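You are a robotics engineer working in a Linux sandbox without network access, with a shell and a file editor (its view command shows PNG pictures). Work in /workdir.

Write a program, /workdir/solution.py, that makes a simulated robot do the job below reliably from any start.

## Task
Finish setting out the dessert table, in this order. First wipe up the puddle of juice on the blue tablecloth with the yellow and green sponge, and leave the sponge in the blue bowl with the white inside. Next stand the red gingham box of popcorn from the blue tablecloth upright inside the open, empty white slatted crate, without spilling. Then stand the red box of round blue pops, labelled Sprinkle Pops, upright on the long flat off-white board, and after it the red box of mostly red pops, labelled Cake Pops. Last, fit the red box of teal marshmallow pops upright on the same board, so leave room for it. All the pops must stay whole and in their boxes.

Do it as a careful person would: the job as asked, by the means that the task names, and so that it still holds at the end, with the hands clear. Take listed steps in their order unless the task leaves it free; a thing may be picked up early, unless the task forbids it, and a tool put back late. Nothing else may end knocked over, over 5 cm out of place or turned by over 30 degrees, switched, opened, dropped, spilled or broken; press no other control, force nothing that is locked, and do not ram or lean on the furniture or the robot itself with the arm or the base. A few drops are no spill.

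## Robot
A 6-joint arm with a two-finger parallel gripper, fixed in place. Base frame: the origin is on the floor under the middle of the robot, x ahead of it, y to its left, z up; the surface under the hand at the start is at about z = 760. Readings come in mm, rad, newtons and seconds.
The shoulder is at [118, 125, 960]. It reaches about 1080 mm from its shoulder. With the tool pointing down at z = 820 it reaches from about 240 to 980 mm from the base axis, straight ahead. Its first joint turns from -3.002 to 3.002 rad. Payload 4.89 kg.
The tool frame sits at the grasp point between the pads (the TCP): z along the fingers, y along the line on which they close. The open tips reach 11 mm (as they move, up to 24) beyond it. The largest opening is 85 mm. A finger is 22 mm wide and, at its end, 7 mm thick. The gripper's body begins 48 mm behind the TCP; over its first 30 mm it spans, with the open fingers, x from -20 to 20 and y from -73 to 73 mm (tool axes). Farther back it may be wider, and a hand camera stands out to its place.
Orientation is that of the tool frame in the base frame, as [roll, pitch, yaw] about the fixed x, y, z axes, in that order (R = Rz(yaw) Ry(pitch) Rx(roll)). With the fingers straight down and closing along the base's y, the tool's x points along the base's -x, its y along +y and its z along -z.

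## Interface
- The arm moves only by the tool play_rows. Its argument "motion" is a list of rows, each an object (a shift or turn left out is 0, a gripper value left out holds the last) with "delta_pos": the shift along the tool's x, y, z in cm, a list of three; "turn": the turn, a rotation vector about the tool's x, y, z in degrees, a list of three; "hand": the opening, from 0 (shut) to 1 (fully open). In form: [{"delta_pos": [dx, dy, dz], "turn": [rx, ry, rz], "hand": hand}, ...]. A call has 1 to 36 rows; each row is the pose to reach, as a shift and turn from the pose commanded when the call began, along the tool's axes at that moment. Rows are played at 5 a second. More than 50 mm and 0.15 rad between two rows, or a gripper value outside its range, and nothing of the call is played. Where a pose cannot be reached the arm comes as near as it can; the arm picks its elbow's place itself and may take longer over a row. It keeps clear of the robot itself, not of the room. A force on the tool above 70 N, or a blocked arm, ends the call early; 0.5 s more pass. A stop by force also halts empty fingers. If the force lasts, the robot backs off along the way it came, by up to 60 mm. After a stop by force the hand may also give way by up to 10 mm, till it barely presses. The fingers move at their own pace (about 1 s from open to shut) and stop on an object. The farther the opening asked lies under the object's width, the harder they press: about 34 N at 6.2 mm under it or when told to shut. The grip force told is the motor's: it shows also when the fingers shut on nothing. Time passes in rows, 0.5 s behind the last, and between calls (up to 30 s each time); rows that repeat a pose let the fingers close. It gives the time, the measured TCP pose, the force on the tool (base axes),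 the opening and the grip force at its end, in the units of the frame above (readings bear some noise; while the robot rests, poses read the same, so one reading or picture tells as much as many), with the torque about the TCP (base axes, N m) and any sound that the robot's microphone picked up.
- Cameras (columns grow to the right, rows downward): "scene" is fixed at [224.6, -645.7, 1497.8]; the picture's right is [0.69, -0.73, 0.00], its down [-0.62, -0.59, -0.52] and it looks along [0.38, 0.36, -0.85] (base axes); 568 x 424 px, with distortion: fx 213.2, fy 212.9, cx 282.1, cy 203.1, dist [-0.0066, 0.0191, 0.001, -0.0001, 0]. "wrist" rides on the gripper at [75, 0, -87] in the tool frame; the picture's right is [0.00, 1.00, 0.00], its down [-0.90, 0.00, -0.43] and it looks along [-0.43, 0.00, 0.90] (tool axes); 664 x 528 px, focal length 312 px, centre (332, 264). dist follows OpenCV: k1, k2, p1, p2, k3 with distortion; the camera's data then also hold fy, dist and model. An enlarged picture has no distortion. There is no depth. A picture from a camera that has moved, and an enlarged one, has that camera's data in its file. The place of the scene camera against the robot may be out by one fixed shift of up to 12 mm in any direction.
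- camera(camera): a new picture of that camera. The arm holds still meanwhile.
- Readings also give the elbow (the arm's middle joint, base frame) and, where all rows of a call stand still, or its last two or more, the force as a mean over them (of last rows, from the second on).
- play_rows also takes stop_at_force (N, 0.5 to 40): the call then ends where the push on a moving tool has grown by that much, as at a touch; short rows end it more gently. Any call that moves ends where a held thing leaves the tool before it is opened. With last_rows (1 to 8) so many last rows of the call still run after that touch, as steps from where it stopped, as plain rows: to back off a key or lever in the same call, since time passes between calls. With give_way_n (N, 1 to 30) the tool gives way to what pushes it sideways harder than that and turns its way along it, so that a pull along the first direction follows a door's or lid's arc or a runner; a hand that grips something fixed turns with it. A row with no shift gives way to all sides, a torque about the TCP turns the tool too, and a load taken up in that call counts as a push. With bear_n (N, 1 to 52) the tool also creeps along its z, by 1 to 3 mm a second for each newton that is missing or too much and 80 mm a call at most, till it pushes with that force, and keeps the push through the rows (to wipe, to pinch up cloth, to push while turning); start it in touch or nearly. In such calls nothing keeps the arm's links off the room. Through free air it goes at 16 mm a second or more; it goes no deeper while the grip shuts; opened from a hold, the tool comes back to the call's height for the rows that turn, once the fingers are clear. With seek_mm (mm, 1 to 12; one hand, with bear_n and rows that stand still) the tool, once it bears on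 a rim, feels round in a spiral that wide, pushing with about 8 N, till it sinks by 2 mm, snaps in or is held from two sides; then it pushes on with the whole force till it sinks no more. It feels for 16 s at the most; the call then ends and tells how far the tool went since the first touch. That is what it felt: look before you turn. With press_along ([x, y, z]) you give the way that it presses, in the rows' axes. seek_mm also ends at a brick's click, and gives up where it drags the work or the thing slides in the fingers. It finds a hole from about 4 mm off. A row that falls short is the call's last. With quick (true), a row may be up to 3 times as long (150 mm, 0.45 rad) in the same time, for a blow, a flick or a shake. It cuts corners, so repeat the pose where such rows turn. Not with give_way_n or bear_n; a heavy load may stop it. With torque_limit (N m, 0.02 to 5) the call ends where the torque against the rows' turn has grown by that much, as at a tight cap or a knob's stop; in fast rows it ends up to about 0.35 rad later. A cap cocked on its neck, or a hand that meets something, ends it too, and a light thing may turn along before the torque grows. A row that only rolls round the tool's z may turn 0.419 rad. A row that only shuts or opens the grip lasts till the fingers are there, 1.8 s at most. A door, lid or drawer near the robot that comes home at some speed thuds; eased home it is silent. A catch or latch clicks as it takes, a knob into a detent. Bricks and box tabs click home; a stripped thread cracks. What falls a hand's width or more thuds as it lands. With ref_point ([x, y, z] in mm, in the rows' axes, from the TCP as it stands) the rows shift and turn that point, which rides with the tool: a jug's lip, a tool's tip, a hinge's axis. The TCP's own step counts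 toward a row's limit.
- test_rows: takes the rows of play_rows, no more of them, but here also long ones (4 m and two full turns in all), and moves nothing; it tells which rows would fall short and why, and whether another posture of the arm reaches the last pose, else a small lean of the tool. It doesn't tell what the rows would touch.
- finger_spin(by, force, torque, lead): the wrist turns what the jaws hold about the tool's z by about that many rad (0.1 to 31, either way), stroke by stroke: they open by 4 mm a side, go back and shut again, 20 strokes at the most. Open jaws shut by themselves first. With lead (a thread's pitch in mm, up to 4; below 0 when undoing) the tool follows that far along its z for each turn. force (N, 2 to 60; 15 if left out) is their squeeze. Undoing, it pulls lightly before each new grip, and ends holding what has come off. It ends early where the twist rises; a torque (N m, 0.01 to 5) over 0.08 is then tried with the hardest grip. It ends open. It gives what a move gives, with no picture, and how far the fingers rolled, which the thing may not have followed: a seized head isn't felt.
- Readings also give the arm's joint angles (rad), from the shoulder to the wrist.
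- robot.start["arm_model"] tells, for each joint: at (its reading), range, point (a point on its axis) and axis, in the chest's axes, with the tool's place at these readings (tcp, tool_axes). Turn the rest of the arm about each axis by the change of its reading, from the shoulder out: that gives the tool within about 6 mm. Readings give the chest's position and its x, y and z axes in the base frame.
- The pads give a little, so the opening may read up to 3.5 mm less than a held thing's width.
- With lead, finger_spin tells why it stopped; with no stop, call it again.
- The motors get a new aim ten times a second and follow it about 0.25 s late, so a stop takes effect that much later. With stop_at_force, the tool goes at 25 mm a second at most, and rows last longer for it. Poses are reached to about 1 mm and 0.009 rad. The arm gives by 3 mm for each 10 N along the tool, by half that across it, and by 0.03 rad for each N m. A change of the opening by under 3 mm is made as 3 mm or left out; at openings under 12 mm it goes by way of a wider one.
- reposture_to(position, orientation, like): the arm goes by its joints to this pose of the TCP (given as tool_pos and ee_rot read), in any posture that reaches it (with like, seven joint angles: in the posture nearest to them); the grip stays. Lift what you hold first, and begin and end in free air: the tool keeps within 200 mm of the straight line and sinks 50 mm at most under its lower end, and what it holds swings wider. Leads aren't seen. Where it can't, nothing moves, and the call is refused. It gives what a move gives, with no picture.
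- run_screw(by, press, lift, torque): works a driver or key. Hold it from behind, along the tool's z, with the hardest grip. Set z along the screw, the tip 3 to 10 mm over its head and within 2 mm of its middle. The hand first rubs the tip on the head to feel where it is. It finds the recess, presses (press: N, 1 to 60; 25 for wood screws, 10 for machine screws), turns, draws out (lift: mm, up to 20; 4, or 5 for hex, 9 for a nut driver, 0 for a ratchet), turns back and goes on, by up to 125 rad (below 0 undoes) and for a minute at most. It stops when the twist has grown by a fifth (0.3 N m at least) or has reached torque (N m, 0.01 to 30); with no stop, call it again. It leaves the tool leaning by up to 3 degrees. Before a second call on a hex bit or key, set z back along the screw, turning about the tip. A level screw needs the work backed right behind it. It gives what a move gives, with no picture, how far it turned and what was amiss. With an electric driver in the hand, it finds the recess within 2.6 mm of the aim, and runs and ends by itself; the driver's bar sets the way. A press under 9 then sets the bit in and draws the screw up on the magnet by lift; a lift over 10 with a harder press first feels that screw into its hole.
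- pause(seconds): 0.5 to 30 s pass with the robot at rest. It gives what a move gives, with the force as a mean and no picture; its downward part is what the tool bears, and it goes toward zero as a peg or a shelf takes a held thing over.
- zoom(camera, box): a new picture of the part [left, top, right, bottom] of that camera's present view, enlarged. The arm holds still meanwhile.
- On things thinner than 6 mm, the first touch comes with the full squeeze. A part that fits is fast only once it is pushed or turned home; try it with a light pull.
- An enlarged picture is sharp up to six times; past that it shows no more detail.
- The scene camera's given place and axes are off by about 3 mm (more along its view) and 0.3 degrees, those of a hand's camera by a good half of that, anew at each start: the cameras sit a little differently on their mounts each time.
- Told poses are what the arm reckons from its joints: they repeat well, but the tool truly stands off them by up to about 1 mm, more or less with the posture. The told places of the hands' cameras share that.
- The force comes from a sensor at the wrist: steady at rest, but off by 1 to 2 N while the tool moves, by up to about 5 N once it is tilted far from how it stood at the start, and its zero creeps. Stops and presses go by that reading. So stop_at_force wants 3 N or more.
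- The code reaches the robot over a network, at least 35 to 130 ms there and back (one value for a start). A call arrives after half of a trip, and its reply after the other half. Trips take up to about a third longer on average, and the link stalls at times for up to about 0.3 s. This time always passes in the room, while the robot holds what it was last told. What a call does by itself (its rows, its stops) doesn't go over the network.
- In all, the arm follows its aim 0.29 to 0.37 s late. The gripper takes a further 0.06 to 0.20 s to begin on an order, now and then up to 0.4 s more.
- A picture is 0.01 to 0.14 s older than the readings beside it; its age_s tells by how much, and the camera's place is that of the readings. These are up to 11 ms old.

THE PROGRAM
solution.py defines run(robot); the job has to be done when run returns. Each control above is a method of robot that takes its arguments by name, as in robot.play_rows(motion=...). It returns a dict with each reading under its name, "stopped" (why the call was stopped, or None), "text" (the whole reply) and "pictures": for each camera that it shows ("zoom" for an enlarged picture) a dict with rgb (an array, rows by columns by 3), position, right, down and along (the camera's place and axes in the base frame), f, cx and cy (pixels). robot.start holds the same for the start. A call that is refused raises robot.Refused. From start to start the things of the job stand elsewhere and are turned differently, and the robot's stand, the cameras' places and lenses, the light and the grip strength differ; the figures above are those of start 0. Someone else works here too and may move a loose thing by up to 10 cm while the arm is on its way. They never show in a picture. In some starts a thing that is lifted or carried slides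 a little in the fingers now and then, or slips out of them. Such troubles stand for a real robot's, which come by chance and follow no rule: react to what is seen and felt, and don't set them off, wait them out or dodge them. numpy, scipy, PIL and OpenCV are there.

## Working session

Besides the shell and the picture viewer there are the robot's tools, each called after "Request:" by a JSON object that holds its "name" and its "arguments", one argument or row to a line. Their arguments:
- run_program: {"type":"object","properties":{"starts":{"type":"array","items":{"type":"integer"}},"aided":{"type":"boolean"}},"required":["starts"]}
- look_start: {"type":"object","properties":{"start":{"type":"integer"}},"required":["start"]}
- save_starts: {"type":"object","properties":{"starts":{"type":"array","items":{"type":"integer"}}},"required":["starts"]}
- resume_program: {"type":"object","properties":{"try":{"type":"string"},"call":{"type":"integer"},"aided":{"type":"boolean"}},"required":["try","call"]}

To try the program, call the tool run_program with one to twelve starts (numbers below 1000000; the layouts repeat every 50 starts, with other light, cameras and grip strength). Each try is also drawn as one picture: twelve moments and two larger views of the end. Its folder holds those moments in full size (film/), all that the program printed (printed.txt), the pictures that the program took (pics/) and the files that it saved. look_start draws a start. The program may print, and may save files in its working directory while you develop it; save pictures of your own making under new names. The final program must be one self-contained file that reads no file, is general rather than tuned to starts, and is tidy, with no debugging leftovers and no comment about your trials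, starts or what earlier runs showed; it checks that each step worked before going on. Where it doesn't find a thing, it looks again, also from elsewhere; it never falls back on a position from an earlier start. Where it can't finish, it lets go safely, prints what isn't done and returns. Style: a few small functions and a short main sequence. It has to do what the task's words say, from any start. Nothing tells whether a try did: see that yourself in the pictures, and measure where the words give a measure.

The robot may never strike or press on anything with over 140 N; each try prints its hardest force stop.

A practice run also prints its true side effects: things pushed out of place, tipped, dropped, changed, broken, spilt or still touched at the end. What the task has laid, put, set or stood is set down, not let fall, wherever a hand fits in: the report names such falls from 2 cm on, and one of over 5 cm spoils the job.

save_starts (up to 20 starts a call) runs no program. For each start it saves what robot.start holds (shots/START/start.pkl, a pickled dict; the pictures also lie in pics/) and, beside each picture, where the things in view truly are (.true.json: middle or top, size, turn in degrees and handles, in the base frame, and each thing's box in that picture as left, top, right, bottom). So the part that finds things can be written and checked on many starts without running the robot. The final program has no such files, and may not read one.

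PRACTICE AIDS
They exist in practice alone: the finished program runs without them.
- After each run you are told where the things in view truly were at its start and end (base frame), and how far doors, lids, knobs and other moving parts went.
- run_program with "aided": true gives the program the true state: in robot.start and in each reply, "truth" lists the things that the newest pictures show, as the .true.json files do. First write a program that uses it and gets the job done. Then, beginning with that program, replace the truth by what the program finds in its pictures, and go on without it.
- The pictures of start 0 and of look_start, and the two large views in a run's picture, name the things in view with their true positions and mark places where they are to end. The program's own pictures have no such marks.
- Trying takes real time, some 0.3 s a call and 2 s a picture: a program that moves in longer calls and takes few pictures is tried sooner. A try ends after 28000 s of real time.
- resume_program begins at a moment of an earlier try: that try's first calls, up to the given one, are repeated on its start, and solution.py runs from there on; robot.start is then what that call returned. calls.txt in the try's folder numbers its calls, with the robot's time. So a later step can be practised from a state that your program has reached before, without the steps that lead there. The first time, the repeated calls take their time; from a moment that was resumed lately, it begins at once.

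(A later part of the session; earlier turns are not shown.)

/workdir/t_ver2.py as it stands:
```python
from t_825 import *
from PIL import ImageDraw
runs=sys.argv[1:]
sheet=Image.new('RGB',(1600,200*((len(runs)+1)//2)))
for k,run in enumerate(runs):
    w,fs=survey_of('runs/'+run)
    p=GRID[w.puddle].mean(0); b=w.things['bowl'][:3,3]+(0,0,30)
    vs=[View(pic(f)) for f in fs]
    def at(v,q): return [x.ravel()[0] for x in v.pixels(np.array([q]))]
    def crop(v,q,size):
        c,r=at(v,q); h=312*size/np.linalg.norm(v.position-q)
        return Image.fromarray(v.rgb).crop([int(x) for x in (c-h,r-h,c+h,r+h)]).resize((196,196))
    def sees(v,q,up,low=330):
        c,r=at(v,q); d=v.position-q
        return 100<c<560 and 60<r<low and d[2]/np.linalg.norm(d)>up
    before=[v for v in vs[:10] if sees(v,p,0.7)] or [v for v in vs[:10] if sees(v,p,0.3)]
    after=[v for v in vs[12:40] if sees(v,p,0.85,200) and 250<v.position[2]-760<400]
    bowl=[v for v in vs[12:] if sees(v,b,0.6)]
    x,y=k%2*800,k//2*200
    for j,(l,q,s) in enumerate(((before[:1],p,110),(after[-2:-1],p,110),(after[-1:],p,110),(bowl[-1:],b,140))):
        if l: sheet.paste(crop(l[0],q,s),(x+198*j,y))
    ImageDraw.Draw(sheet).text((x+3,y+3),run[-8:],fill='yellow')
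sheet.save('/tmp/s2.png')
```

View /tmp/s2.png

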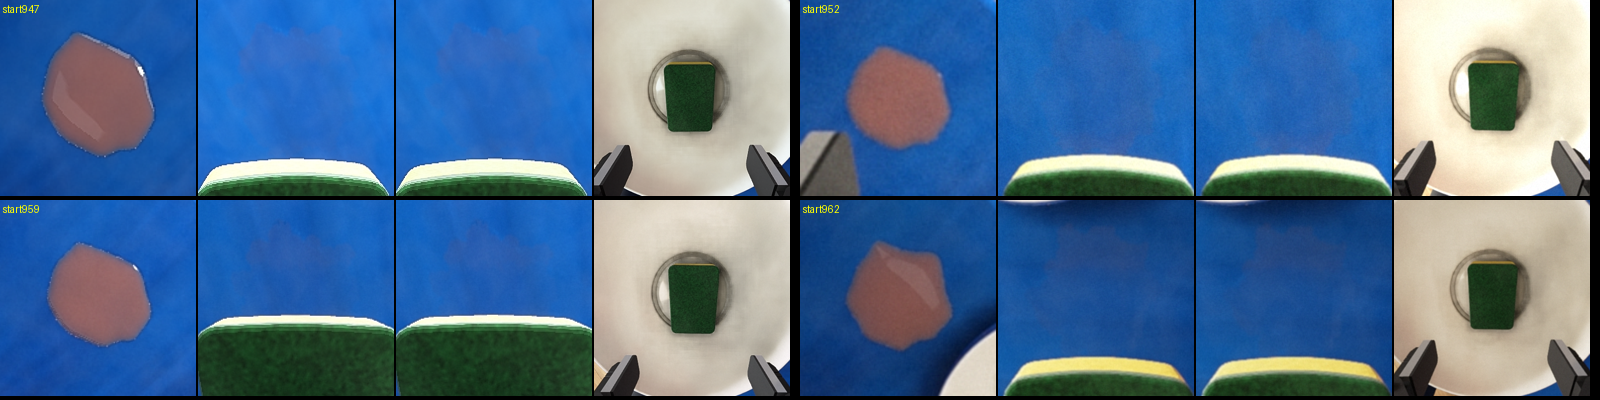

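Request:
{"name": "run_program", "arguments": {
  "starts": [967,968,969,970,971,972,973,974,975,976,977,978]
}}

```text
start 967: the program ran to its end; ended at 427 s after 194 calls; force stops 0; side effects: none; picture: runs/053_start967/film.png
truly, at the start (base frame, mm): sponge middle [210.0, -323.0, 776.0]; spare bowl top [603.0, 26.0, 768.0], turned 128.0 degrees; gingham popcorn box middle [187.0, -535.0, 842.0], turned -149.0 degrees; sprinkle pop box middle [615.0, -403.0, 816.0], turned -135.0 degrees; long white board middle [839.0, -517.0, 764.0], turned -135.0 degrees; cake pop box middle [707.0, -240.0, 816.0], turned -135.0 degrees; marshmallow pop box middle [403.0, -403.0, 816.0], turned -135.0 degrees; red cake pop middle [730.0, -197.0, 861.0], turned -136.0 degrees; red cake pop middle [700.0, -227.0, 855.0], turned -135.0 degrees; serving bowl middle [603.0, 26.0, 810.0], turned 128.0 degrees; red cake pop middle [722.0, -249.0, 864.0], turned -135.0 degrees; red cake pop middle [747.0, -224.0, 862.0], turned -134.0 degrees; blue sprinkle cake pop middle [697.0, -274.0, 863.0], turned -136.0 degrees; marshmallow pop middle [425.0, -362.0, 859.0], turned -136.0 degrees; blue sprinkle cake pop middle [663.0, -388.0, 875.0], turned -134.0 degrees; chocolate cake pop middle [609.0, -389.0, 860.0], turned -135.0 degrees
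truly, at the end (base frame, mm): sponge middle [601.0, 24.0, 784.0]; gingham popcorn box middle [577.0, -830.0, 848.0], turned -65.0 degrees; sprinkle pop box middle [756.0, -601.0, 825.0], turned 134.0 degrees; long white board middle [839.0, -517.0, 764.0], turned -135.0 degrees; cake pop box middle [922.0, -434.0, 825.0], turned 135.0 degrees; marshmallow pop box middle [838.0, -516.0, 825.0], turned 134.0 degrees; blue sprinkle cake pop middle [727.0, -605.0, 882.0], turned 134.0 degrees; blue sprinkle cake pop middle [749.0, -628.0, 883.0], turned 134.0 degrees; blue sprinkle cake pop middle [747.0, -571.0, 873.0], turned 135.0 degrees; blue sprinkle cake pop middle [771.0, -649.0, 884.0], turned 135.0 degrees; chocolate cake pop middle [770.0, -595.0, 869.0], turned 134.0 degrees; marshmallow pop middle [801.0, -500.0, 874.0], turned 134.0 degrees; marshmallow pop middle [816.0, -517.0, 877.0], turned 135.0 degrees; marshmallow pop middle [832.0, -533.0, 875.0], turned 135.0 degrees; marshmallow pop middle [814.0, -471.0, 873.0], turned 135.0 degrees; wrapped sailboat biscuit middle [595.0, -645.0, 831.0], turned -168.0 degrees
The dessert table is set out.

start 968: the program ran to its end; ended at 463 s after 203 calls; force stops 0; side effects: none; picture: runs/053_start968/film.png
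truly, at the start (base frame, mm): sponge middle [453.0, 60.0, 776.0]; spare bowl top [422.0, 647.0, 768.0], turned -88.0 degrees; gingham popcorn box middle [342.0, -260.0, 842.0], turned 74.0 degrees; sprinkle pop box middle [720.0, 200.0, 816.0], turned -90.0 degrees; long white board middle [959.0, 277.0, 764.0], turned -90.0 degrees; cake pop box middle [670.0, 380.0, 816.0], turned -90.0 degrees; marshmallow pop box middle [570.0, 50.0, 816.0], turned -90.0 degrees; marshmallow pop middle [556.0, 1.0, 864.0], turned -89.0 degrees; marshmallow pop middle [585.0, 13.0, 865.0], turned -91.0 degrees; marshmallow pop middle [586.0, 35.0, 868.0], turned -90.0 degrees; marshmallow pop middle [556.0, 25.0, 859.0], turned -89.0 degrees; marshmallow pop middle [556.0, 47.0, 865.0], turned -90.0 degrees; marshmallow pop middle [586.0, 58.0, 866.0], turned -90.0 degrees; marshmallow pop middle [556.0, 70.0, 864.0], turned -90.0 degrees; marshmallow pop middle [585.0, 81.0, 862.0], turned -89.0 degrees; marshmallow pop middle [556.0, 94.0, 859.0], turned -91.0 degrees
truly, at the end (base frame, mm): sponge middle [424.0, 650.0, 784.0]; spare bowl top [422.0, 647.0, 768.0], turned -88.0 degrees; gingham popcorn box middle [996.0, -129.0, 848.0], turned 159.0 degrees; sprinkle pop box middle [953.0, 162.0, 825.0], turned 180.0 degrees; long white board middle [957.0, 277.0, 764.0], turned -90.0 degrees; cake pop box middle [964.0, 398.0, 825.0], turned 179.0 degrees; marshmallow pop box middle [963.0, 282.0, 825.0], turned 180.0 degrees; blue sprinkle cake pop middle [936.0, 139.0, 882.0], turned -180.0 degrees; blue sprinkle cake pop middle [968.0, 139.0, 883.0], turned 179.0 degrees; blue sprinkle cake pop middle [926.0, 177.0, 873.0], turned 180.0 degrees; blue sprinkle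 cake pop middle [998.0, 138.0, 884.0], turned 178.0 degrees; chocolate cake pop middle [959.0, 176.0, 869.0], turned -179.0 degrees; marshmallow pop middle [926.0, 267.0, 874.0], turned -177.0 degrees; marshmallow pop middle [948.0, 266.0, 877.0], turned -179.0 degrees; marshmallow pop middle [971.0, 267.0, 874.0], turned 179.0 degrees; marshmallow pop middle [914.0, 296.0, 873.0], turned -179.0 degrees
truly, parts that move: right medium pinwheel vanes turns from 0 (shut) to 360 (open) degrees: 0 at the start, 0 to 0 on the way, 0 at the end; right large pinwheel vanes turns from 0 (shut) to 360 (open) degrees: -0 at the start, -0 to -0 on the way, -0 at the end; right small pinwheel vanes turns from 0 (shut) to 360 (open) degrees: 0 at the start, 0 to 0 on the way, 0 at the end
The dessert table is set out.

start 969: the program ran to its end; ended at 439 s after 189 calls; force stops 0; side effects: none; picture: runs/053_start969/film.png
truly, at the start (base frame, mm): sponge middle [263.0, -335.0, 776.0]; spare bowl top [674.0, 87.0, 768.0], turned 51.0 degrees; gingham popcorn box middle [97.0, -497.0, 842.0], turned -8.0 degrees; right popcorn crate top [577.0, -832.0, 766.0], turned -157.0 degrees; sprinkle pop box middle [615.0, -403.0, 816.0], turned -135.0 degrees; long white board middle [839.0, -517.0, 764.0], turned -135.0 degrees; cake pop box middle [707.0, -240.0, 816.0], turned -135.0 degrees; marshmallow pop box middle [403.0, -403.0, 816.0], turned -135.0 degrees; marshmallow pop middle [407.0, -378.0, 864.0], turned -135.0 degrees; marshmallow pop middle [391.0, -395.0, 865.0], turned -135.0 degrees; marshmallow pop middle [425.0, -362.0, 859.0], turned -136.0 degrees; marshmallow pop middle [420.0, -408.0, 866.0], turned -135.0 degrees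; marshmallow pop middle [376.0, -411.0, 859.0], turned -134.0 degrees; marshmallow pop middle [404.0, -425.0, 868.0], turned -135.0 degrees; marshmallow pop middle [436.0, -392.0, 862.0], turned -134.0 degrees; marshmallow pop middle [359.0, -428.0, 864.0], turned -134.0 degrees
truly, at the end (base frame, mm): gingham popcorn box middle [580.0, -828.0, 848.0], turned 114.0 degrees; sprinkle pop box middle [755.0, -598.0, 825.0], turned 134.0 degrees; long white board middle [839.0, -517.0, 764.0], turned -135.0 degrees; cake pop box middle [924.0, -433.0, 825.0], turned 135.0 degrees; marshmallow pop box middle [840.0, -516.0, 825.0], turned 135.0 degrees; blue sprinkle cake pop middle [726.0, -602.0, 882.0], turned 134.0 degrees; blue sprinkle cake pop middle [748.0, -625.0, 883.0], turned 134.0 degrees; blue sprinkle cake pop middle [746.0, -568.0, 873.0], turned 138.0 degrees; blue sprinkle cake pop middle [770.0, -646.0, 884.0], turned 135.0 degrees; chocolate cake pop middle [769.0, -592.0, 869.0], turned 134.0 degrees; marshmallow pop middle [803.0, -501.0, 874.0], turned 135.0 degrees; marshmallow pop middle [818.0, -517.0, 877.0], turned 136.0 degrees; marshmallow pop middle [834.0, -533.0, 875.0], turned 136.0 degrees; marshmallow pop middle [815.0, -472.0, 873.0], turned 136.0 degrees; wrapped sailboat biscuit middle [595.0, -645.0, 831.0], turned -168.0 degrees; marshmallow pop middle [832.0, -489.0, 868.0], turned 136.0 degrees
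The dessert table is set out.

start 970: the program ran to its end; ended at 444 s after 203 calls; force stops 0; side effects: none; picture: runs/053_start970/film.png
truly, at the start (base frame, mm): sponge middle [283.0, -353.0, 776.0]; gingham popcorn box middle [94.0, -465.0, 842.0], turned -138.0 degrees; sprinkle pop box middle [580.0, -438.0, 816.0], turned -135.0 degrees; long white board middle [803.0, -553.0, 764.0], turned -135.0 degrees; cake pop box middle [672.0, -276.0, 816.0], turned -135.0 degrees; marshmallow pop box middle [368.0, -438.0, 816.0], turned -135.0 degrees; marshmallow pop middle [323.0, -463.0, 864.0], turned -134.0 degrees; marshmallow pop middle [341.0, -446.0, 859.0], turned -134.0 degrees; marshmallow pop middle [356.0, -430.0, 865.0], turned -135.0 degrees; marshmallow pop middle [353.0, -475.0, 865.0], turned -136.0 degrees; marshmallow pop middle [369.0, -460.0, 868.0], turned -135.0 degrees; marshmallow pop middle [372.0, -414.0, 864.0], turned -135.0 degrees; marshmallow pop middle [385.0, -444.0, 866.0], turned -135.0 degrees; marshmallow pop middle [389.0, -397.0, 859.0], turned -136.0 degrees; marshmallow pop middle [401.0, -427.0, 862.0], turned -134.0 degrees
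truly, at the end (base frame, mm): sponge middle [645.0, 27.0, 784.0]; gingham popcorn box middle [542.0, -866.0, 848.0], turned -66.0 degrees; sprinkle pop box middle [720.0, -638.0, 825.0], turned 134.0 degrees; long white board middle [803.0, -553.0, 764.0], turned -135.0 degrees; cake pop box middle [887.0, -472.0, 825.0], turned 135.0 degrees; marshmallow pop box middle [803.0, -555.0, 825.0], turned 133.0 degrees; blue sprinkle cake pop middle [691.0, -641.0, 882.0], turned 134.0 degrees; blue sprinkle cake pop middle [713.0, -664.0, 883.0], turned 135.0 degrees; blue sprinkle cake pop middle [710.0, -608.0, 873.0], turned 135.0 degrees; blue sprinkle cake pop middle [735.0, -686.0, 884.0], turned 135.0 degrees; chocolate cake pop middle [733.0, -632.0, 869.0], turned 134.0 degrees; marshmallow pop middle [767.0, -539.0, 874.0], turned 133.0 degrees; marshmallow pop middle [781.0, -555.0, 877.0], turned 134.0 degrees; marshmallow pop middle [797.0, -572.0, 874.0], turned 134.0 degrees; marshmallow pop middle [779.0, -510.0, 873.0], turned 135.0 degrees; marshmallow pop middle [796.0, -528.0, 868.0], turned 134.0 degrees
truly, parts that move: right medium pinwheel vanes turns from 0 (shut) to 360 (open) degrees: 0 at the start, 0 to 0 on the way, 0 at the end
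The dessert table is set out.

start 971: the program ran to its end; ended at 443 s after 192 calls; force stops 0; side effects: none; picture: runs/053_start971/film.png
truly, at the start (base frame, mm): sponge middle [271.0, -327.0, 776.0]; gingham popcorn box middle [123.0, -406.0, 842.0], turned 122.0 degrees; right popcorn crate top [577.0, -832.0, 766.0], turned -157.0 degrees; sprinkle pop box middle [615.0, -403.0, 816.0], turned -135.0 degrees; long white board middle [839.0, -517.0, 764.0], turned -135.0 degrees; cake pop box middle [707.0, -240.0, 816.0], turned -135.0 degrees; marshmallow pop box middle [403.0, -403.0, 816.0], turned -135.0 degrees; marshmallow pop middle [407.0, -378.0, 864.0], turned -135.0 degrees; marshmallow pop middle [425.0, -362.0, 859.0], turned -136.0 degrees; marshmallow pop middle [391.0, -395.0, 865.0], turned -135.0 degrees; marshmallow pop middle [436.0, -392.0, 862.0], turned -134.0 degrees; marshmallow pop middle [420.0, -408.0, 866.0], turned -135.0 degrees; marshmallow pop middle [376.0, -411.0, 859.0], turned -134.0 degrees; marshmallow pop middle [404.0, -425.0, 868.0], turned -135.0 degrees; marshmallow pop middle [359.0, -428.0, 864.0], turned -134.0 degrees; marshmallow pop middle [388.0, -440.0, 865.0], turned -136.0 degrees
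truly, at the end (base frame, mm): sponge middle [685.0, 62.0, 784.0]; gingham popcorn box middle [577.0, -830.0, 848.0], turned -67.0 degrees; sprinkle pop box middle [761.0, -603.0, 825.0], turned 136.0 degrees; long white board middle [839.0, -517.0, 764.0], turned -135.0 degrees; cake pop box middle [927.0, -434.0, 825.0], turned 137.0 degrees; marshmallow pop box middle [842.0, -517.0, 825.0], turned 136.0 degrees; blue sprinkle cake pop middle [733.0, -607.0, 882.0], turned 135.0 degrees; blue sprinkle cake pop middle [755.0, -629.0, 883.0], turned 136.0 degrees; blue sprinkle cake pop middle [751.0, -573.0, 873.0], turned 136.0 degrees; blue sprinkle cake pop middle [777.0, -650.0, 884.0], turned 137.0 degrees; chocolate cake pop middle [775.0, -596.0, 869.0], turned 135.0 degrees; marshmallow pop middle [805.0, -502.0, 874.0], turned 135.0 degrees; marshmallow pop middle [821.0, -518.0, 877.0], turned 136.0 degrees; marshmallow pop middle [817.0, -472.0, 873.0], turned 135.0 degrees; marshmallow pop middle [837.0, -533.0, 874.0], turned 136.0 degrees; wrapped sailboat biscuit middle [595.0, -645.0, 831.0], turned -168.0 degrees
The dessert table is set out.

start 972: the program ran to its end; ended at 449 s after 194 calls; force stops 0; side effects: none; picture: runs/053_start972/film.png
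truly, at the start (base frame, mm): sponge middle [361.0, -267.0, 776.0]; spare bowl top [721.0, 28.0, 768.0], turned -135.0 degrees; gingham popcorn box middle [76.0, -551.0, 842.0], turned 138.0 degrees; right popcorn crate top [612.0, -868.0, 766.0], turned -157.0 degrees; sprinkle pop box middle [651.0, -438.0, 816.0], turned -135.0 degrees; long white board middle [874.0, -553.0, 764.0], turned -135.0 degrees; cake pop box middle [743.0, -276.0, 816.0], turned -135.0 degrees; marshmallow pop box middle [439.0, -438.0, 816.0], turned -135.0 degrees; marshmallow pop middle [394.0, -463.0, 864.0], turned -134.0 degrees; marshmallow pop middle [411.0, -446.0, 859.0], turned -134.0 degrees; marshmallow pop middle [423.0, -475.0, 865.0], turned -136.0 degrees; marshmallow pop middle [426.0, -430.0, 865.0], turned -135.0 degrees; marshmallow pop middle [439.0, -460.0, 868.0], turned -135.0 degrees; marshmallow pop middle [443.0, -414.0, 864.0], turned -135.0 degrees; marshmallow pop middle [455.0, -444.0, 866.0], turned -135.0 degrees; marshmallow pop middle [460.0, -397.0, 859.0], turned -136.0 degrees
truly, at the end (base frame, mm): sponge middle [715.0, 28.0, 785.0]; spare bowl top [721.0, 28.0, 768.0], turned -135.0 degrees; gingham popcorn box middle [614.0, -862.0, 848.0], turned -66.0 degrees; sprinkle pop box middle [798.0, -636.0, 825.0], turned 134.0 degrees; long white board middle [874.0, -553.0, 764.0], turned -135.0 degrees; cake pop box middle [959.0, -464.0, 825.0], turned 135.0 degrees; marshmallow pop box middle [877.0, -549.0, 825.0], turned 136.0 degrees; blue sprinkle cake pop middle [770.0, -640.0, 882.0], turned 134.0 degrees; blue sprinkle cake pop middle [789.0, -606.0, 873.0], turned 135.0 degrees; blue sprinkle cake pop middle [792.0, -663.0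, 883.0], turned 134.0 degrees; marshmallow pop middle [840.0, -534.0, 874.0], turned 135.0 degrees; blue sprinkle cake pop middle [813.0, -685.0, 884.0], turned 135.0 degrees; chocolate cake pop middle [812.0, -630.0, 869.0], turned 134.0 degrees; marshmallow pop middle [856.0, -550.0, 877.0], turned 137.0 degrees; marshmallow pop middle [851.0, -505.0, 873.0], turned 136.0 degrees; marshmallow pop middle [872.0, -566.0, 874.0], turned 136.0 degrees
The dessert table is set out.

start 973: the program ran to its end; ended at 407 s after 183 calls; force stops 0; side effects: none; picture: runs/053_start973/film.png
truly, at the start (base frame, mm): sponge middle [321.0, -192.0, 776.0]; spare bowl top [625.0, 38.0, 768.0], turned -50.0 degrees; gingham popcorn box middle [57.0, -487.0, 842.0], turned 43.0 degrees; right popcorn crate top [577.0, -832.0, 766.0], turned -157.0 degrees; sprinkle pop box middle [615.0, -403.0, 816.0], turned -135.0 degrees; long white board middle [839.0, -517.0, 764.0], turned -135.0 degrees; cake pop box middle [707.0, -240.0, 816.0], turned -135.0 degrees; marshmallow pop box middle [403.0, -403.0, 816.0], turned -135.0 degrees; marshmallow pop middle [407.0, -378.0, 864.0], turned -135.0 degrees; marshmallow pop middle [425.0, -362.0, 859.0], turned -136.0 degrees; marshmallow pop middle [391.0, -395.0, 865.0], turned -135.0 degrees; marshmallow pop middle [436.0, -392.0, 862.0], turned -134.0 degrees; marshmallow pop middle [420.0, -408.0, 866.0], turned -135.0 degrees; marshmallow pop middle [376.0, -411.0, 859.0], turned -134.0 degrees; marshmallow pop middle [404.0, -425.0, 868.0], turned -135.0 degrees; marshmallow pop middle [359.0, -428.0, 864.0], turned -134.0 degrees
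truly, at the end (base frame, mm): sponge middle [624.0, 35.0, 784.0]; spare bowl top [625.0, 38.0, 768.0], turned -50.0 degrees; gingham popcorn box middle [573.0, -828.0, 848.0], turned 114.0 degrees; sprinkle pop box middle [754.0, -598.0, 825.0], turned 134.0 degrees; long white board middle [839.0, -517.0, 764.0], turned -135.0 degrees; cake pop box middle [922.0, -431.0, 825.0], turned 134.0 degrees; marshmallow pop box middle [837.0, -513.0, 825.0], turned 135.0 degrees; blue sprinkle cake pop middle [725.0, -601.0, 882.0], turned 134.0 degrees; blue sprinkle cake pop middle [747.0, -624.0, 883.0], turned 134.0 degrees; blue sprinkle cake pop middle [745.0, -568.0, 873.0], turned 142.0 degrees; blue sprinkle cake pop middle [768.0, -646.0, 884.0], turned 135.0 degrees; chocolate cake pop middle [768.0, -591.0, 869.0], turned 134.0 degrees; marshmallow pop middle [800.0, -498.0, 874.0], turned 134.0 degrees; marshmallow pop middle [815.0, -514.0, 877.0], turned 135.0 degrees; marshmallow pop middle [831.0, -530.0, 875.0], turned 135.0 degrees; marshmallow pop middle [812.0, -469.0, 873.0], turned 136.0 degrees
The dessert table is set out.

start 974: the program ran to its end; ended at 421 s after 188 calls; force stops 0; side effects: none; picture: runs/053_start974/film.png
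truly, at the start (base frame, mm): sponge middle [325.0, -253.0, 776.0]; spare bowl top [773.0, 122.0, 768.0], turned 141.0 degrees; gingham popcorn box middle [279.0, -392.0, 842.0], turned -71.0 degrees; sprinkle pop box middle [686.0, -403.0, 816.0], turned -135.0 degrees; long white board middle [909.0, -517.0, 764.0], turned -135.0 degrees; cake pop box middle [778.0, -240.0, 816.0], turned -135.0 degrees; marshmallow pop box middle [474.0, -403.0, 816.0], turned -135.0 degrees; marshmallow pop middle [429.0, -428.0, 864.0], turned -134.0 degrees; marshmallow pop middle [447.0, -411.0, 859.0], turned -134.0 degrees; marshmallow pop middle [462.0, -395.0, 865.0], turned -135.0 degrees; marshmallow pop middle [459.0, -440.0, 865.0], turned -136.0 degrees; marshmallow pop middle [475.0, -425.0, 868.0], turned -135.0 degrees; marshmallow pop middle [478.0, -378.0, 864.0], turned -135.0 degrees; marshmallow pop middle [491.0, -408.0, 866.0], turned -135.0 degrees; marshmallow pop middle [495.0, -362.0, 859.0], turned -136.0 degrees; marshmallow pop middle [507.0, -392.0, 862.0], turned -134.0 degrees
truly, at the end (base frame, mm): sponge middle [772.0, 117.0, 785.0]; spare bowl top [773.0, 122.0, 768.0], turned 141.0 degrees; gingham popcorn box middle [647.0, -827.0, 848.0], turned -67.0 degrees; sprinkle pop box middle [825.0, -597.0, 825.0], turned 135.0 degrees; long white board middle [909.0, -517.0, 764.0], turned -135.0 degrees; cake pop box middle [993.0, -432.0, 825.0], turned 135.0 degrees; marshmallow pop box middle [908.0, -515.0, 825.0], turned 135.0 degrees; blue sprinkle cake pop middle [796.0, -602.0, 882.0], turned 135.0 degrees; blue sprinkle cake pop middle [815.0, -567.0, 873.0], turned 134.0 degrees; blue sprinkle cake pop middle [819.0, -624.0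, 883.0], turned 136.0 degrees; blue sprinkle cake pop middle [841.0, -645.0, 884.0], turned 136.0 degrees; marshmallow pop middle [872.0, -499.0, 874.0], turned 134.0 degrees; chocolate cake pop middle [838.0, -591.0, 869.0], turned 135.0 degrees; marshmallow pop middle [887.0, -516.0, 877.0], turned 135.0 degrees; marshmallow pop middle [884.0, -471.0, 873.0], turned 136.0 degrees; wrapped sailboat biscuit middle [666.0, -645.0, 831.0], turned -168.0 degrees
truly, parts that move: right medium pinwheel vanes turns from 0 (shut) to 360 (open) degrees: 0 at the start, 0 to 0 on the way, 0 at the end
The dessert table is set out.

start 975: the program ran to its end; ended at 419 s after 187 calls; force stops 0; side effects: none; picture: runs/053_start975/film.png
truly, at the start (base frame, mm): sponge middle [348.0, -303.0, 776.0]; spare bowl top [614.0, 52.0, 768.0], turned -137.0 degrees; gingham popcorn box middle [198.0, -355.0, 842.0], turned -174.0 degrees; right popcorn crate top [576.0, -833.0, 766.0], turned -157.0 degrees; sprinkle pop box middle [615.0, -403.0, 816.0], turned -135.0 degrees; long white board middle [839.0, -518.0, 764.0], turned -135.0 degrees; cake pop box middle [707.0, -240.0, 816.0], turned -135.0 degrees; marshmallow pop box middle [403.0, -403.0, 816.0], turned -135.0 degrees; marshmallow pop middle [404.0, -425.0, 868.0], turned -135.0 degrees; marshmallow pop middle [391.0, -395.0, 865.0], turned -135.0 degrees; marshmallow pop middle [420.0, -408.0, 866.0], turned -135.0 degrees; marshmallow pop middle [407.0, -378.0, 864.0], turned -135.0 degrees; marshmallow pop middle [388.0, -440.0, 865.0], turned -136.0 degrees; marshmallow pop middle [436.0, -392.0, 862.0], turned -134.0 degrees; marshmallow pop middle [358.0, -428.0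, 864.0], turned -134.0 degrees; marshmallow pop middle [376.0, -411.0, 859.0], turned -134.0 degrees
truly, at the end (base frame, mm): sponge middle [614.0, 51.0, 784.0]; spare bowl top [614.0, 52.0, 768.0], turned -138.0 degrees; gingham popcorn box middle [582.0, -828.0, 848.0], turned -66.0 degrees; sprinkle pop box middle [759.0, -602.0, 825.0], turned 135.0 degrees; long white board middle [839.0, -517.0, 764.0], turned -135.0 degrees; cake pop box middle [924.0, -433.0, 825.0], turned 135.0 degrees; marshmallow pop box middle [841.0, -517.0, 825.0], turned 135.0 degrees; blue sprinkle cake pop middle [731.0, -606.0, 882.0], turned 135.0 degrees; blue sprinkle cake pop middle [753.0, -628.0, 883.0], turned 135.0 degrees; blue sprinkle cake pop middle [749.0, -572.0, 873.0], turned 135.0 degrees; blue sprinkle cake pop middle [775.0, -650.0, 884.0], turned 137.0 degrees; chocolate cake pop middle [773.0, -595.0, 869.0], turned 135.0 degrees; marshmallow pop middle [804.0, -502.0, 874.0], turned 134.0 degrees; marshmallow pop middle [819.0, -518.0, 877.0], turned 135.0 degrees; marshmallow pop middle [836.0, -534.0, 874.0], turned 135.0 degrees; marshmallow pop middle [817.0, -472.0, 873.0], turned 136.0 degrees
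truly, parts that move: right medium pinwheel vanes turns from 0 (shut) to 360 (open) degrees: 0 at the start, 0 to 0 on the way, 0 at the end
The dessert table is set out.

start 976: the program ran to its end; ended at 400 s after 182 calls; force stops 0; side effects: none; picture: runs/053_start976/film.png
truly, at the start (base frame, mm): sponge middle [111.0, -380.0, 776.0]; spare bowl top [651.0, 28.0, 768.0], turned -135.0 degrees; gingham popcorn box middle [84.0, -578.0, 842.0], turned -142.0 degrees; sprinkle pop box middle [580.0, -438.0, 816.0], turned -135.0 degrees; long white board middle [803.0, -553.0, 764.0], turned -135.0 degrees; cake pop box middle [672.0, -276.0, 816.0], turned -135.0 degrees; marshmallow pop box middle [368.0, -438.0, 816.0], turned -135.0 degrees; red cake pop middle [694.0, -233.0, 861.0], turned -136.0 degrees; red cake pop middle [665.0, -263.0, 855.0], turned -135.0 degrees; red cake pop middle [712.0, -259.0, 862.0], turned -134.0 degrees; red cake pop middle [686.0, -285.0, 864.0], turned -135.0 degrees; serving bowl middle [651.0, 28.0, 810.0], turned -135.0 degrees; blue sprinkle cake pop middle [661.0, -310.0, 863.0], turned -136.0 degrees; blue sprinkle cake pop middle [628.0, -423.0, 875.0], turned -134.0 degrees; chocolate cake pop middle [573.0, -425.0, 860.0], turned -135.0 degrees; marshmallow pop middle [389.0, -397.0, 859.0], turned -136.0 degrees
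truly, at the end (base frame, mm): sponge middle [652.0, 29.0, 784.0]; spare bowl top [651.0, 28.0, 768.0], turned -135.0 degrees; gingham popcorn box middle [539.0, -864.0, 848.0], turned -66.0 degrees; sprinkle pop box middle [719.0, -635.0, 825.0], turned 135.0 degrees; long white board middle [803.0, -553.0, 764.0], turned -135.0 degrees; cake pop box middle [887.0, -468.0, 825.0], turned 136.0 degrees; marshmallow pop box middle [803.0, -551.0, 825.0], turned 136.0 degrees; blue sprinkle cake pop middle [690.0, -639.0, 882.0], turned 135.0 degrees; blue sprinkle cake pop middle [713.0, -661.0, 883.0], turned 135.0 degrees; blue sprinkle cake pop middle [710.0, -605.0, 873.0], turned 141.0 degrees; blue sprinkle cake pop middle [734.0, -683.0, 884.0], turned 136.0 degrees; chocolate cake pop middle [733.0, -628.0, 869.0], turned 135.0 degrees; marshmallow pop middle [766.0, -536.0, 874.0], turned 136.0 degrees; marshmallow pop middle [781.0, -552.0, 877.0], turned 136.0 degrees; marshmallow pop middle [778.0, -507.0, 873.0], turned 137.0 degrees; marshmallow pop middle [798.0, -568.0, 874.0], turned 136.0 degrees
truly, parts that move: right medium pinwheel vanes turns from 0 (shut) to 360 (open) degrees: 0 at the start, 0 to 0 on the way, 0 at the end
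The dessert table is set out.

start 977: the program ran to its end; ended at 412 s after 181 calls; force stops 0; side effects: none; picture: runs/053_start977/film.png
truly, at the start (base frame, mm): sponge middle [470.0, -337.0, 776.0]; spare bowl top [651.0, 28.0, 768.0], turned -135.0 degrees; gingham popcorn box middle [84.0, -455.0, 842.0], turned -100.0 degrees; right popcorn crate top [541.0, -868.0, 766.0], turned -157.0 degrees; sprinkle pop box middle [580.0, -438.0, 816.0], turned -135.0 degrees; long white board middle [803.0, -553.0, 764.0], turned -135.0 degrees; cake pop box middle [672.0, -276.0, 816.0], turned -135.0 degrees; marshmallow pop box middle [368.0, -438.0, 816.0], turned -135.0 degrees; marshmallow pop middle [323.0, -463.0, 864.0], turned -134.0 degrees; marshmallow pop middle [352.0, -475.0, 865.0], turned -136.0 degrees; marshmallow pop middle [369.0, -460.0, 868.0], turned -135.0 degrees; marshmallow pop middle [341.0, -446.0, 859.0], turned -134.0 degrees; marshmallow pop middle [356.0, -430.0, 865.0], turned -135.0 degrees; marshmallow pop middle [384.0, -444.0, 866.0], turned -135.0 degrees; marshmallow pop middle [372.0, -414.0, 864.0], turned -135.0 degrees; striped menu card middle [300.0, -659.0, 799.0], turned -166.0 degrees
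truly, at the end (base frame, mm): sponge middle [649.0, 23.0, 785.0]; gingham popcorn box middle [539.0, -862.0, 848.0], turned -66.0 degrees; sprinkle pop box middle [725.0, -637.0, 825.0], turned 136.0 degrees; long white board middle [803.0, -553.0, 764.0], turned -135.0 degrees; cake pop box middle [894.0, -471.0, 825.0], turned 137.0 degrees; marshmallow pop box middle [809.0, -554.0, 825.0], turned 136.0 degrees; blue sprinkle cake pop middle [696.0, -641.0, 882.0], turned 136.0 degrees; blue sprinkle cake pop middle [719.0, -663.0, 883.0], turned 136.0 degrees; blue sprinkle cake pop middle [714.0, -607.0, 873.0], turned 137.0 degrees; blue sprinkle cake pop middle [741.0, -684.0, 884.0], turned 137.0 degrees; chocolate cake pop middle [738.0, -630.0, 869.0], turned 136.0 degrees; marshmallow pop middle [772.0, -539.0, 874.0], turned 136.0 degrees; marshmallow pop middle [787.0, -555.0, 877.0], turned 137.0 degrees; marshmallow pop middle [783.0, -510.0, 873.0], turned 138.0 degrees; marshmallow pop middle [804.0, -571.0, 874.0], turned 137.0 degrees; marshmallow pop middle [800.0, -527.0, 868.0], turned 137.0 degrees
The dessert table is set out.

start 978: the program ran to its end; ended at 433 s after 195 calls; force stops 0; side effects: none; picture: runs/053_start978/film.png
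truly, at the start (base frame, mm): sponge middle [479.0, -295.0, 776.0]; spare bowl top [615.0, 34.0, 768.0], turned -135.0 degrees; gingham popcorn box middle [98.0, -414.0, 842.0], turned 117.0 degrees; right popcorn crate top [577.0, -832.0, 766.0], turned -157.0 degrees; sprinkle pop box middle [615.0, -403.0, 816.0], turned -135.0 degrees; long white board middle [839.0, -517.0, 764.0], turned -135.0 degrees; cake pop box middle [707.0, -240.0, 816.0], turned -135.0 degrees; marshmallow pop box middle [403.0, -403.0, 816.0], turned -135.0 degrees; marshmallow pop middle [359.0, -428.0, 864.0], turned -134.0 degrees; marshmallow pop middle [388.0, -440.0, 865.0], turned -136.0 degrees; marshmallow pop middle [376.0, -411.0, 859.0], turned -134.0 degrees; marshmallow pop middle [404.0, -425.0, 868.0], turned -135.0 degrees; marshmallow pop middle [391.0, -395.0, 865.0], turned -135.0 degrees; wrapped lifebuoy biscuit middle [253.0, -729.0, 831.0], turned -164.0 degrees; marshmallow pop middle [420.0, -408.0, 866.0], turned -135.0 degrees; wrapped lifebuoy biscuit middle [254.0, -729.0, 813.0], turned -167.0 degrees
truly, at the end (base frame, mm): gingham popcorn box middle [580.0, -834.0, 848.0], turned -67.0 degrees; sprinkle pop box middle [758.0, -602.0, 825.0], turned 135.0 degrees; long white board middle [839.0, -517.0, 764.0], turned -135.0 degrees; cake pop box middle [922.0, -435.0, 825.0], turned 135.0 degrees; marshmallow pop box middle [842.0, -520.0, 825.0], turned 135.0 degrees; blue sprinkle cake pop middle [729.0, -607.0, 882.0], turned 135.0 degrees; blue sprinkle cake pop middle [751.0, -629.0, 883.0], turned 135.0 degrees; blue sprinkle cake pop middle [748.0, -572.0, 873.0], turned 136.0 degrees; blue sprinkle cake pop middle [773.0, -651.0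, 884.0], turned 136.0 degrees; chocolate cake pop middle [771.0, -596.0, 869.0], turned 135.0 degrees; marshmallow pop middle [805.0, -504.0, 874.0], turned 134.0 degrees; marshmallow pop middle [820.0, -520.0, 877.0], turned 135.0 degrees; marshmallow pop middle [836.0, -536.0, 874.0], turned 135.0 degrees; marshmallow pop middle [817.0, -475.0, 873.0], turned 136.0 degrees; wrapped sailboat biscuit middle [595.0, -645.0, 831.0], turned -168.0 degrees; marshmallow pop middle [834.0, -493.0, 868.0], turned 135.0 degrees
truly, parts that move: right medium pinwheel vanes turns from 0 (shut) to 360 (open) degrees: 0 at the start, 0 to 0 on the way, 0 at the end
The dessert table is set out.
```

```bash
cd /workdir; timeout 500 python t_ver2.py $(cd runs; ls -d 053_start*); python - <<'E'
from PIL import Image
import glob
s=Image.open('/tmp/s2.png'); out=Image.new('RGB',(1600,s.size[1]+500)); out.paste(s,(0,0))
fs=sorted(glob.glob('/workdir/runs/052_start959/film/*.png'))
for k,f in enumerate((fs[0],fs[-2])): out.paste(Image.open(f).convert('RGB').resize((800,500)),(800*k,s.size[1]))
out.save('/tmp/s2.png')
E
cmp solution.py main.py && cmp solution.py runs/053_start978/solution.py && echo same; grep -nE "open\(|pickle|truth|import |start [0-9]|TODO|debug" solution.py; awk 'length>100' solution.py | wc -l; python -m pyflakes solution.py 2>&1 | head
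```

```text
same
7:import copy
8:import functools
9:import itertools
10:from collections import defaultdict, namedtuple
12:import cv2
13:import numpy as np
14:from scipy import ndimage
0
python3.13: No module named pyflakes
```

View /tmp/s2.png

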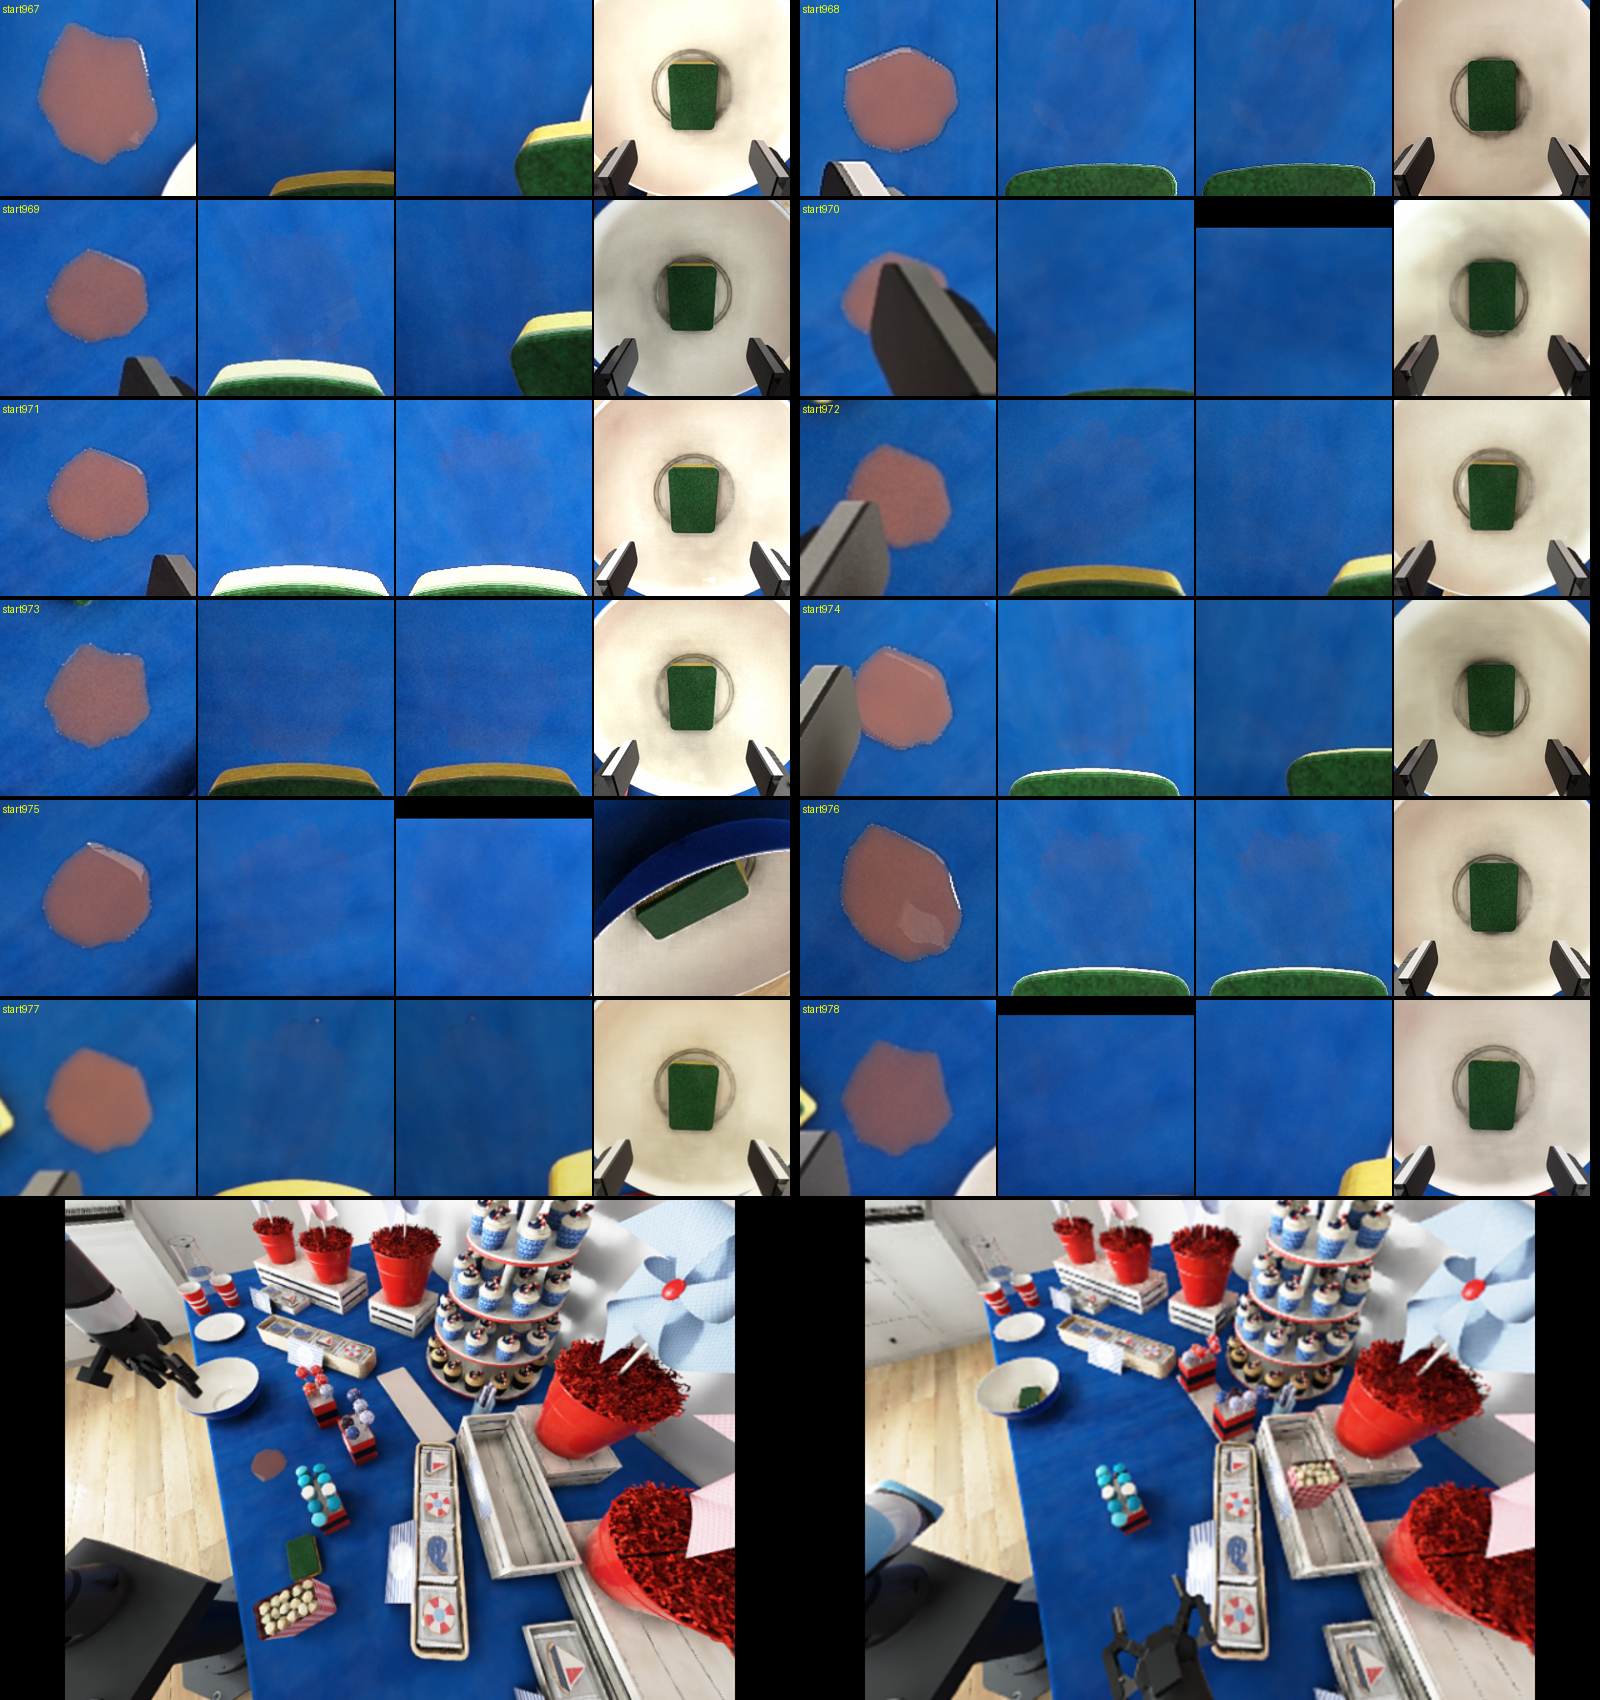

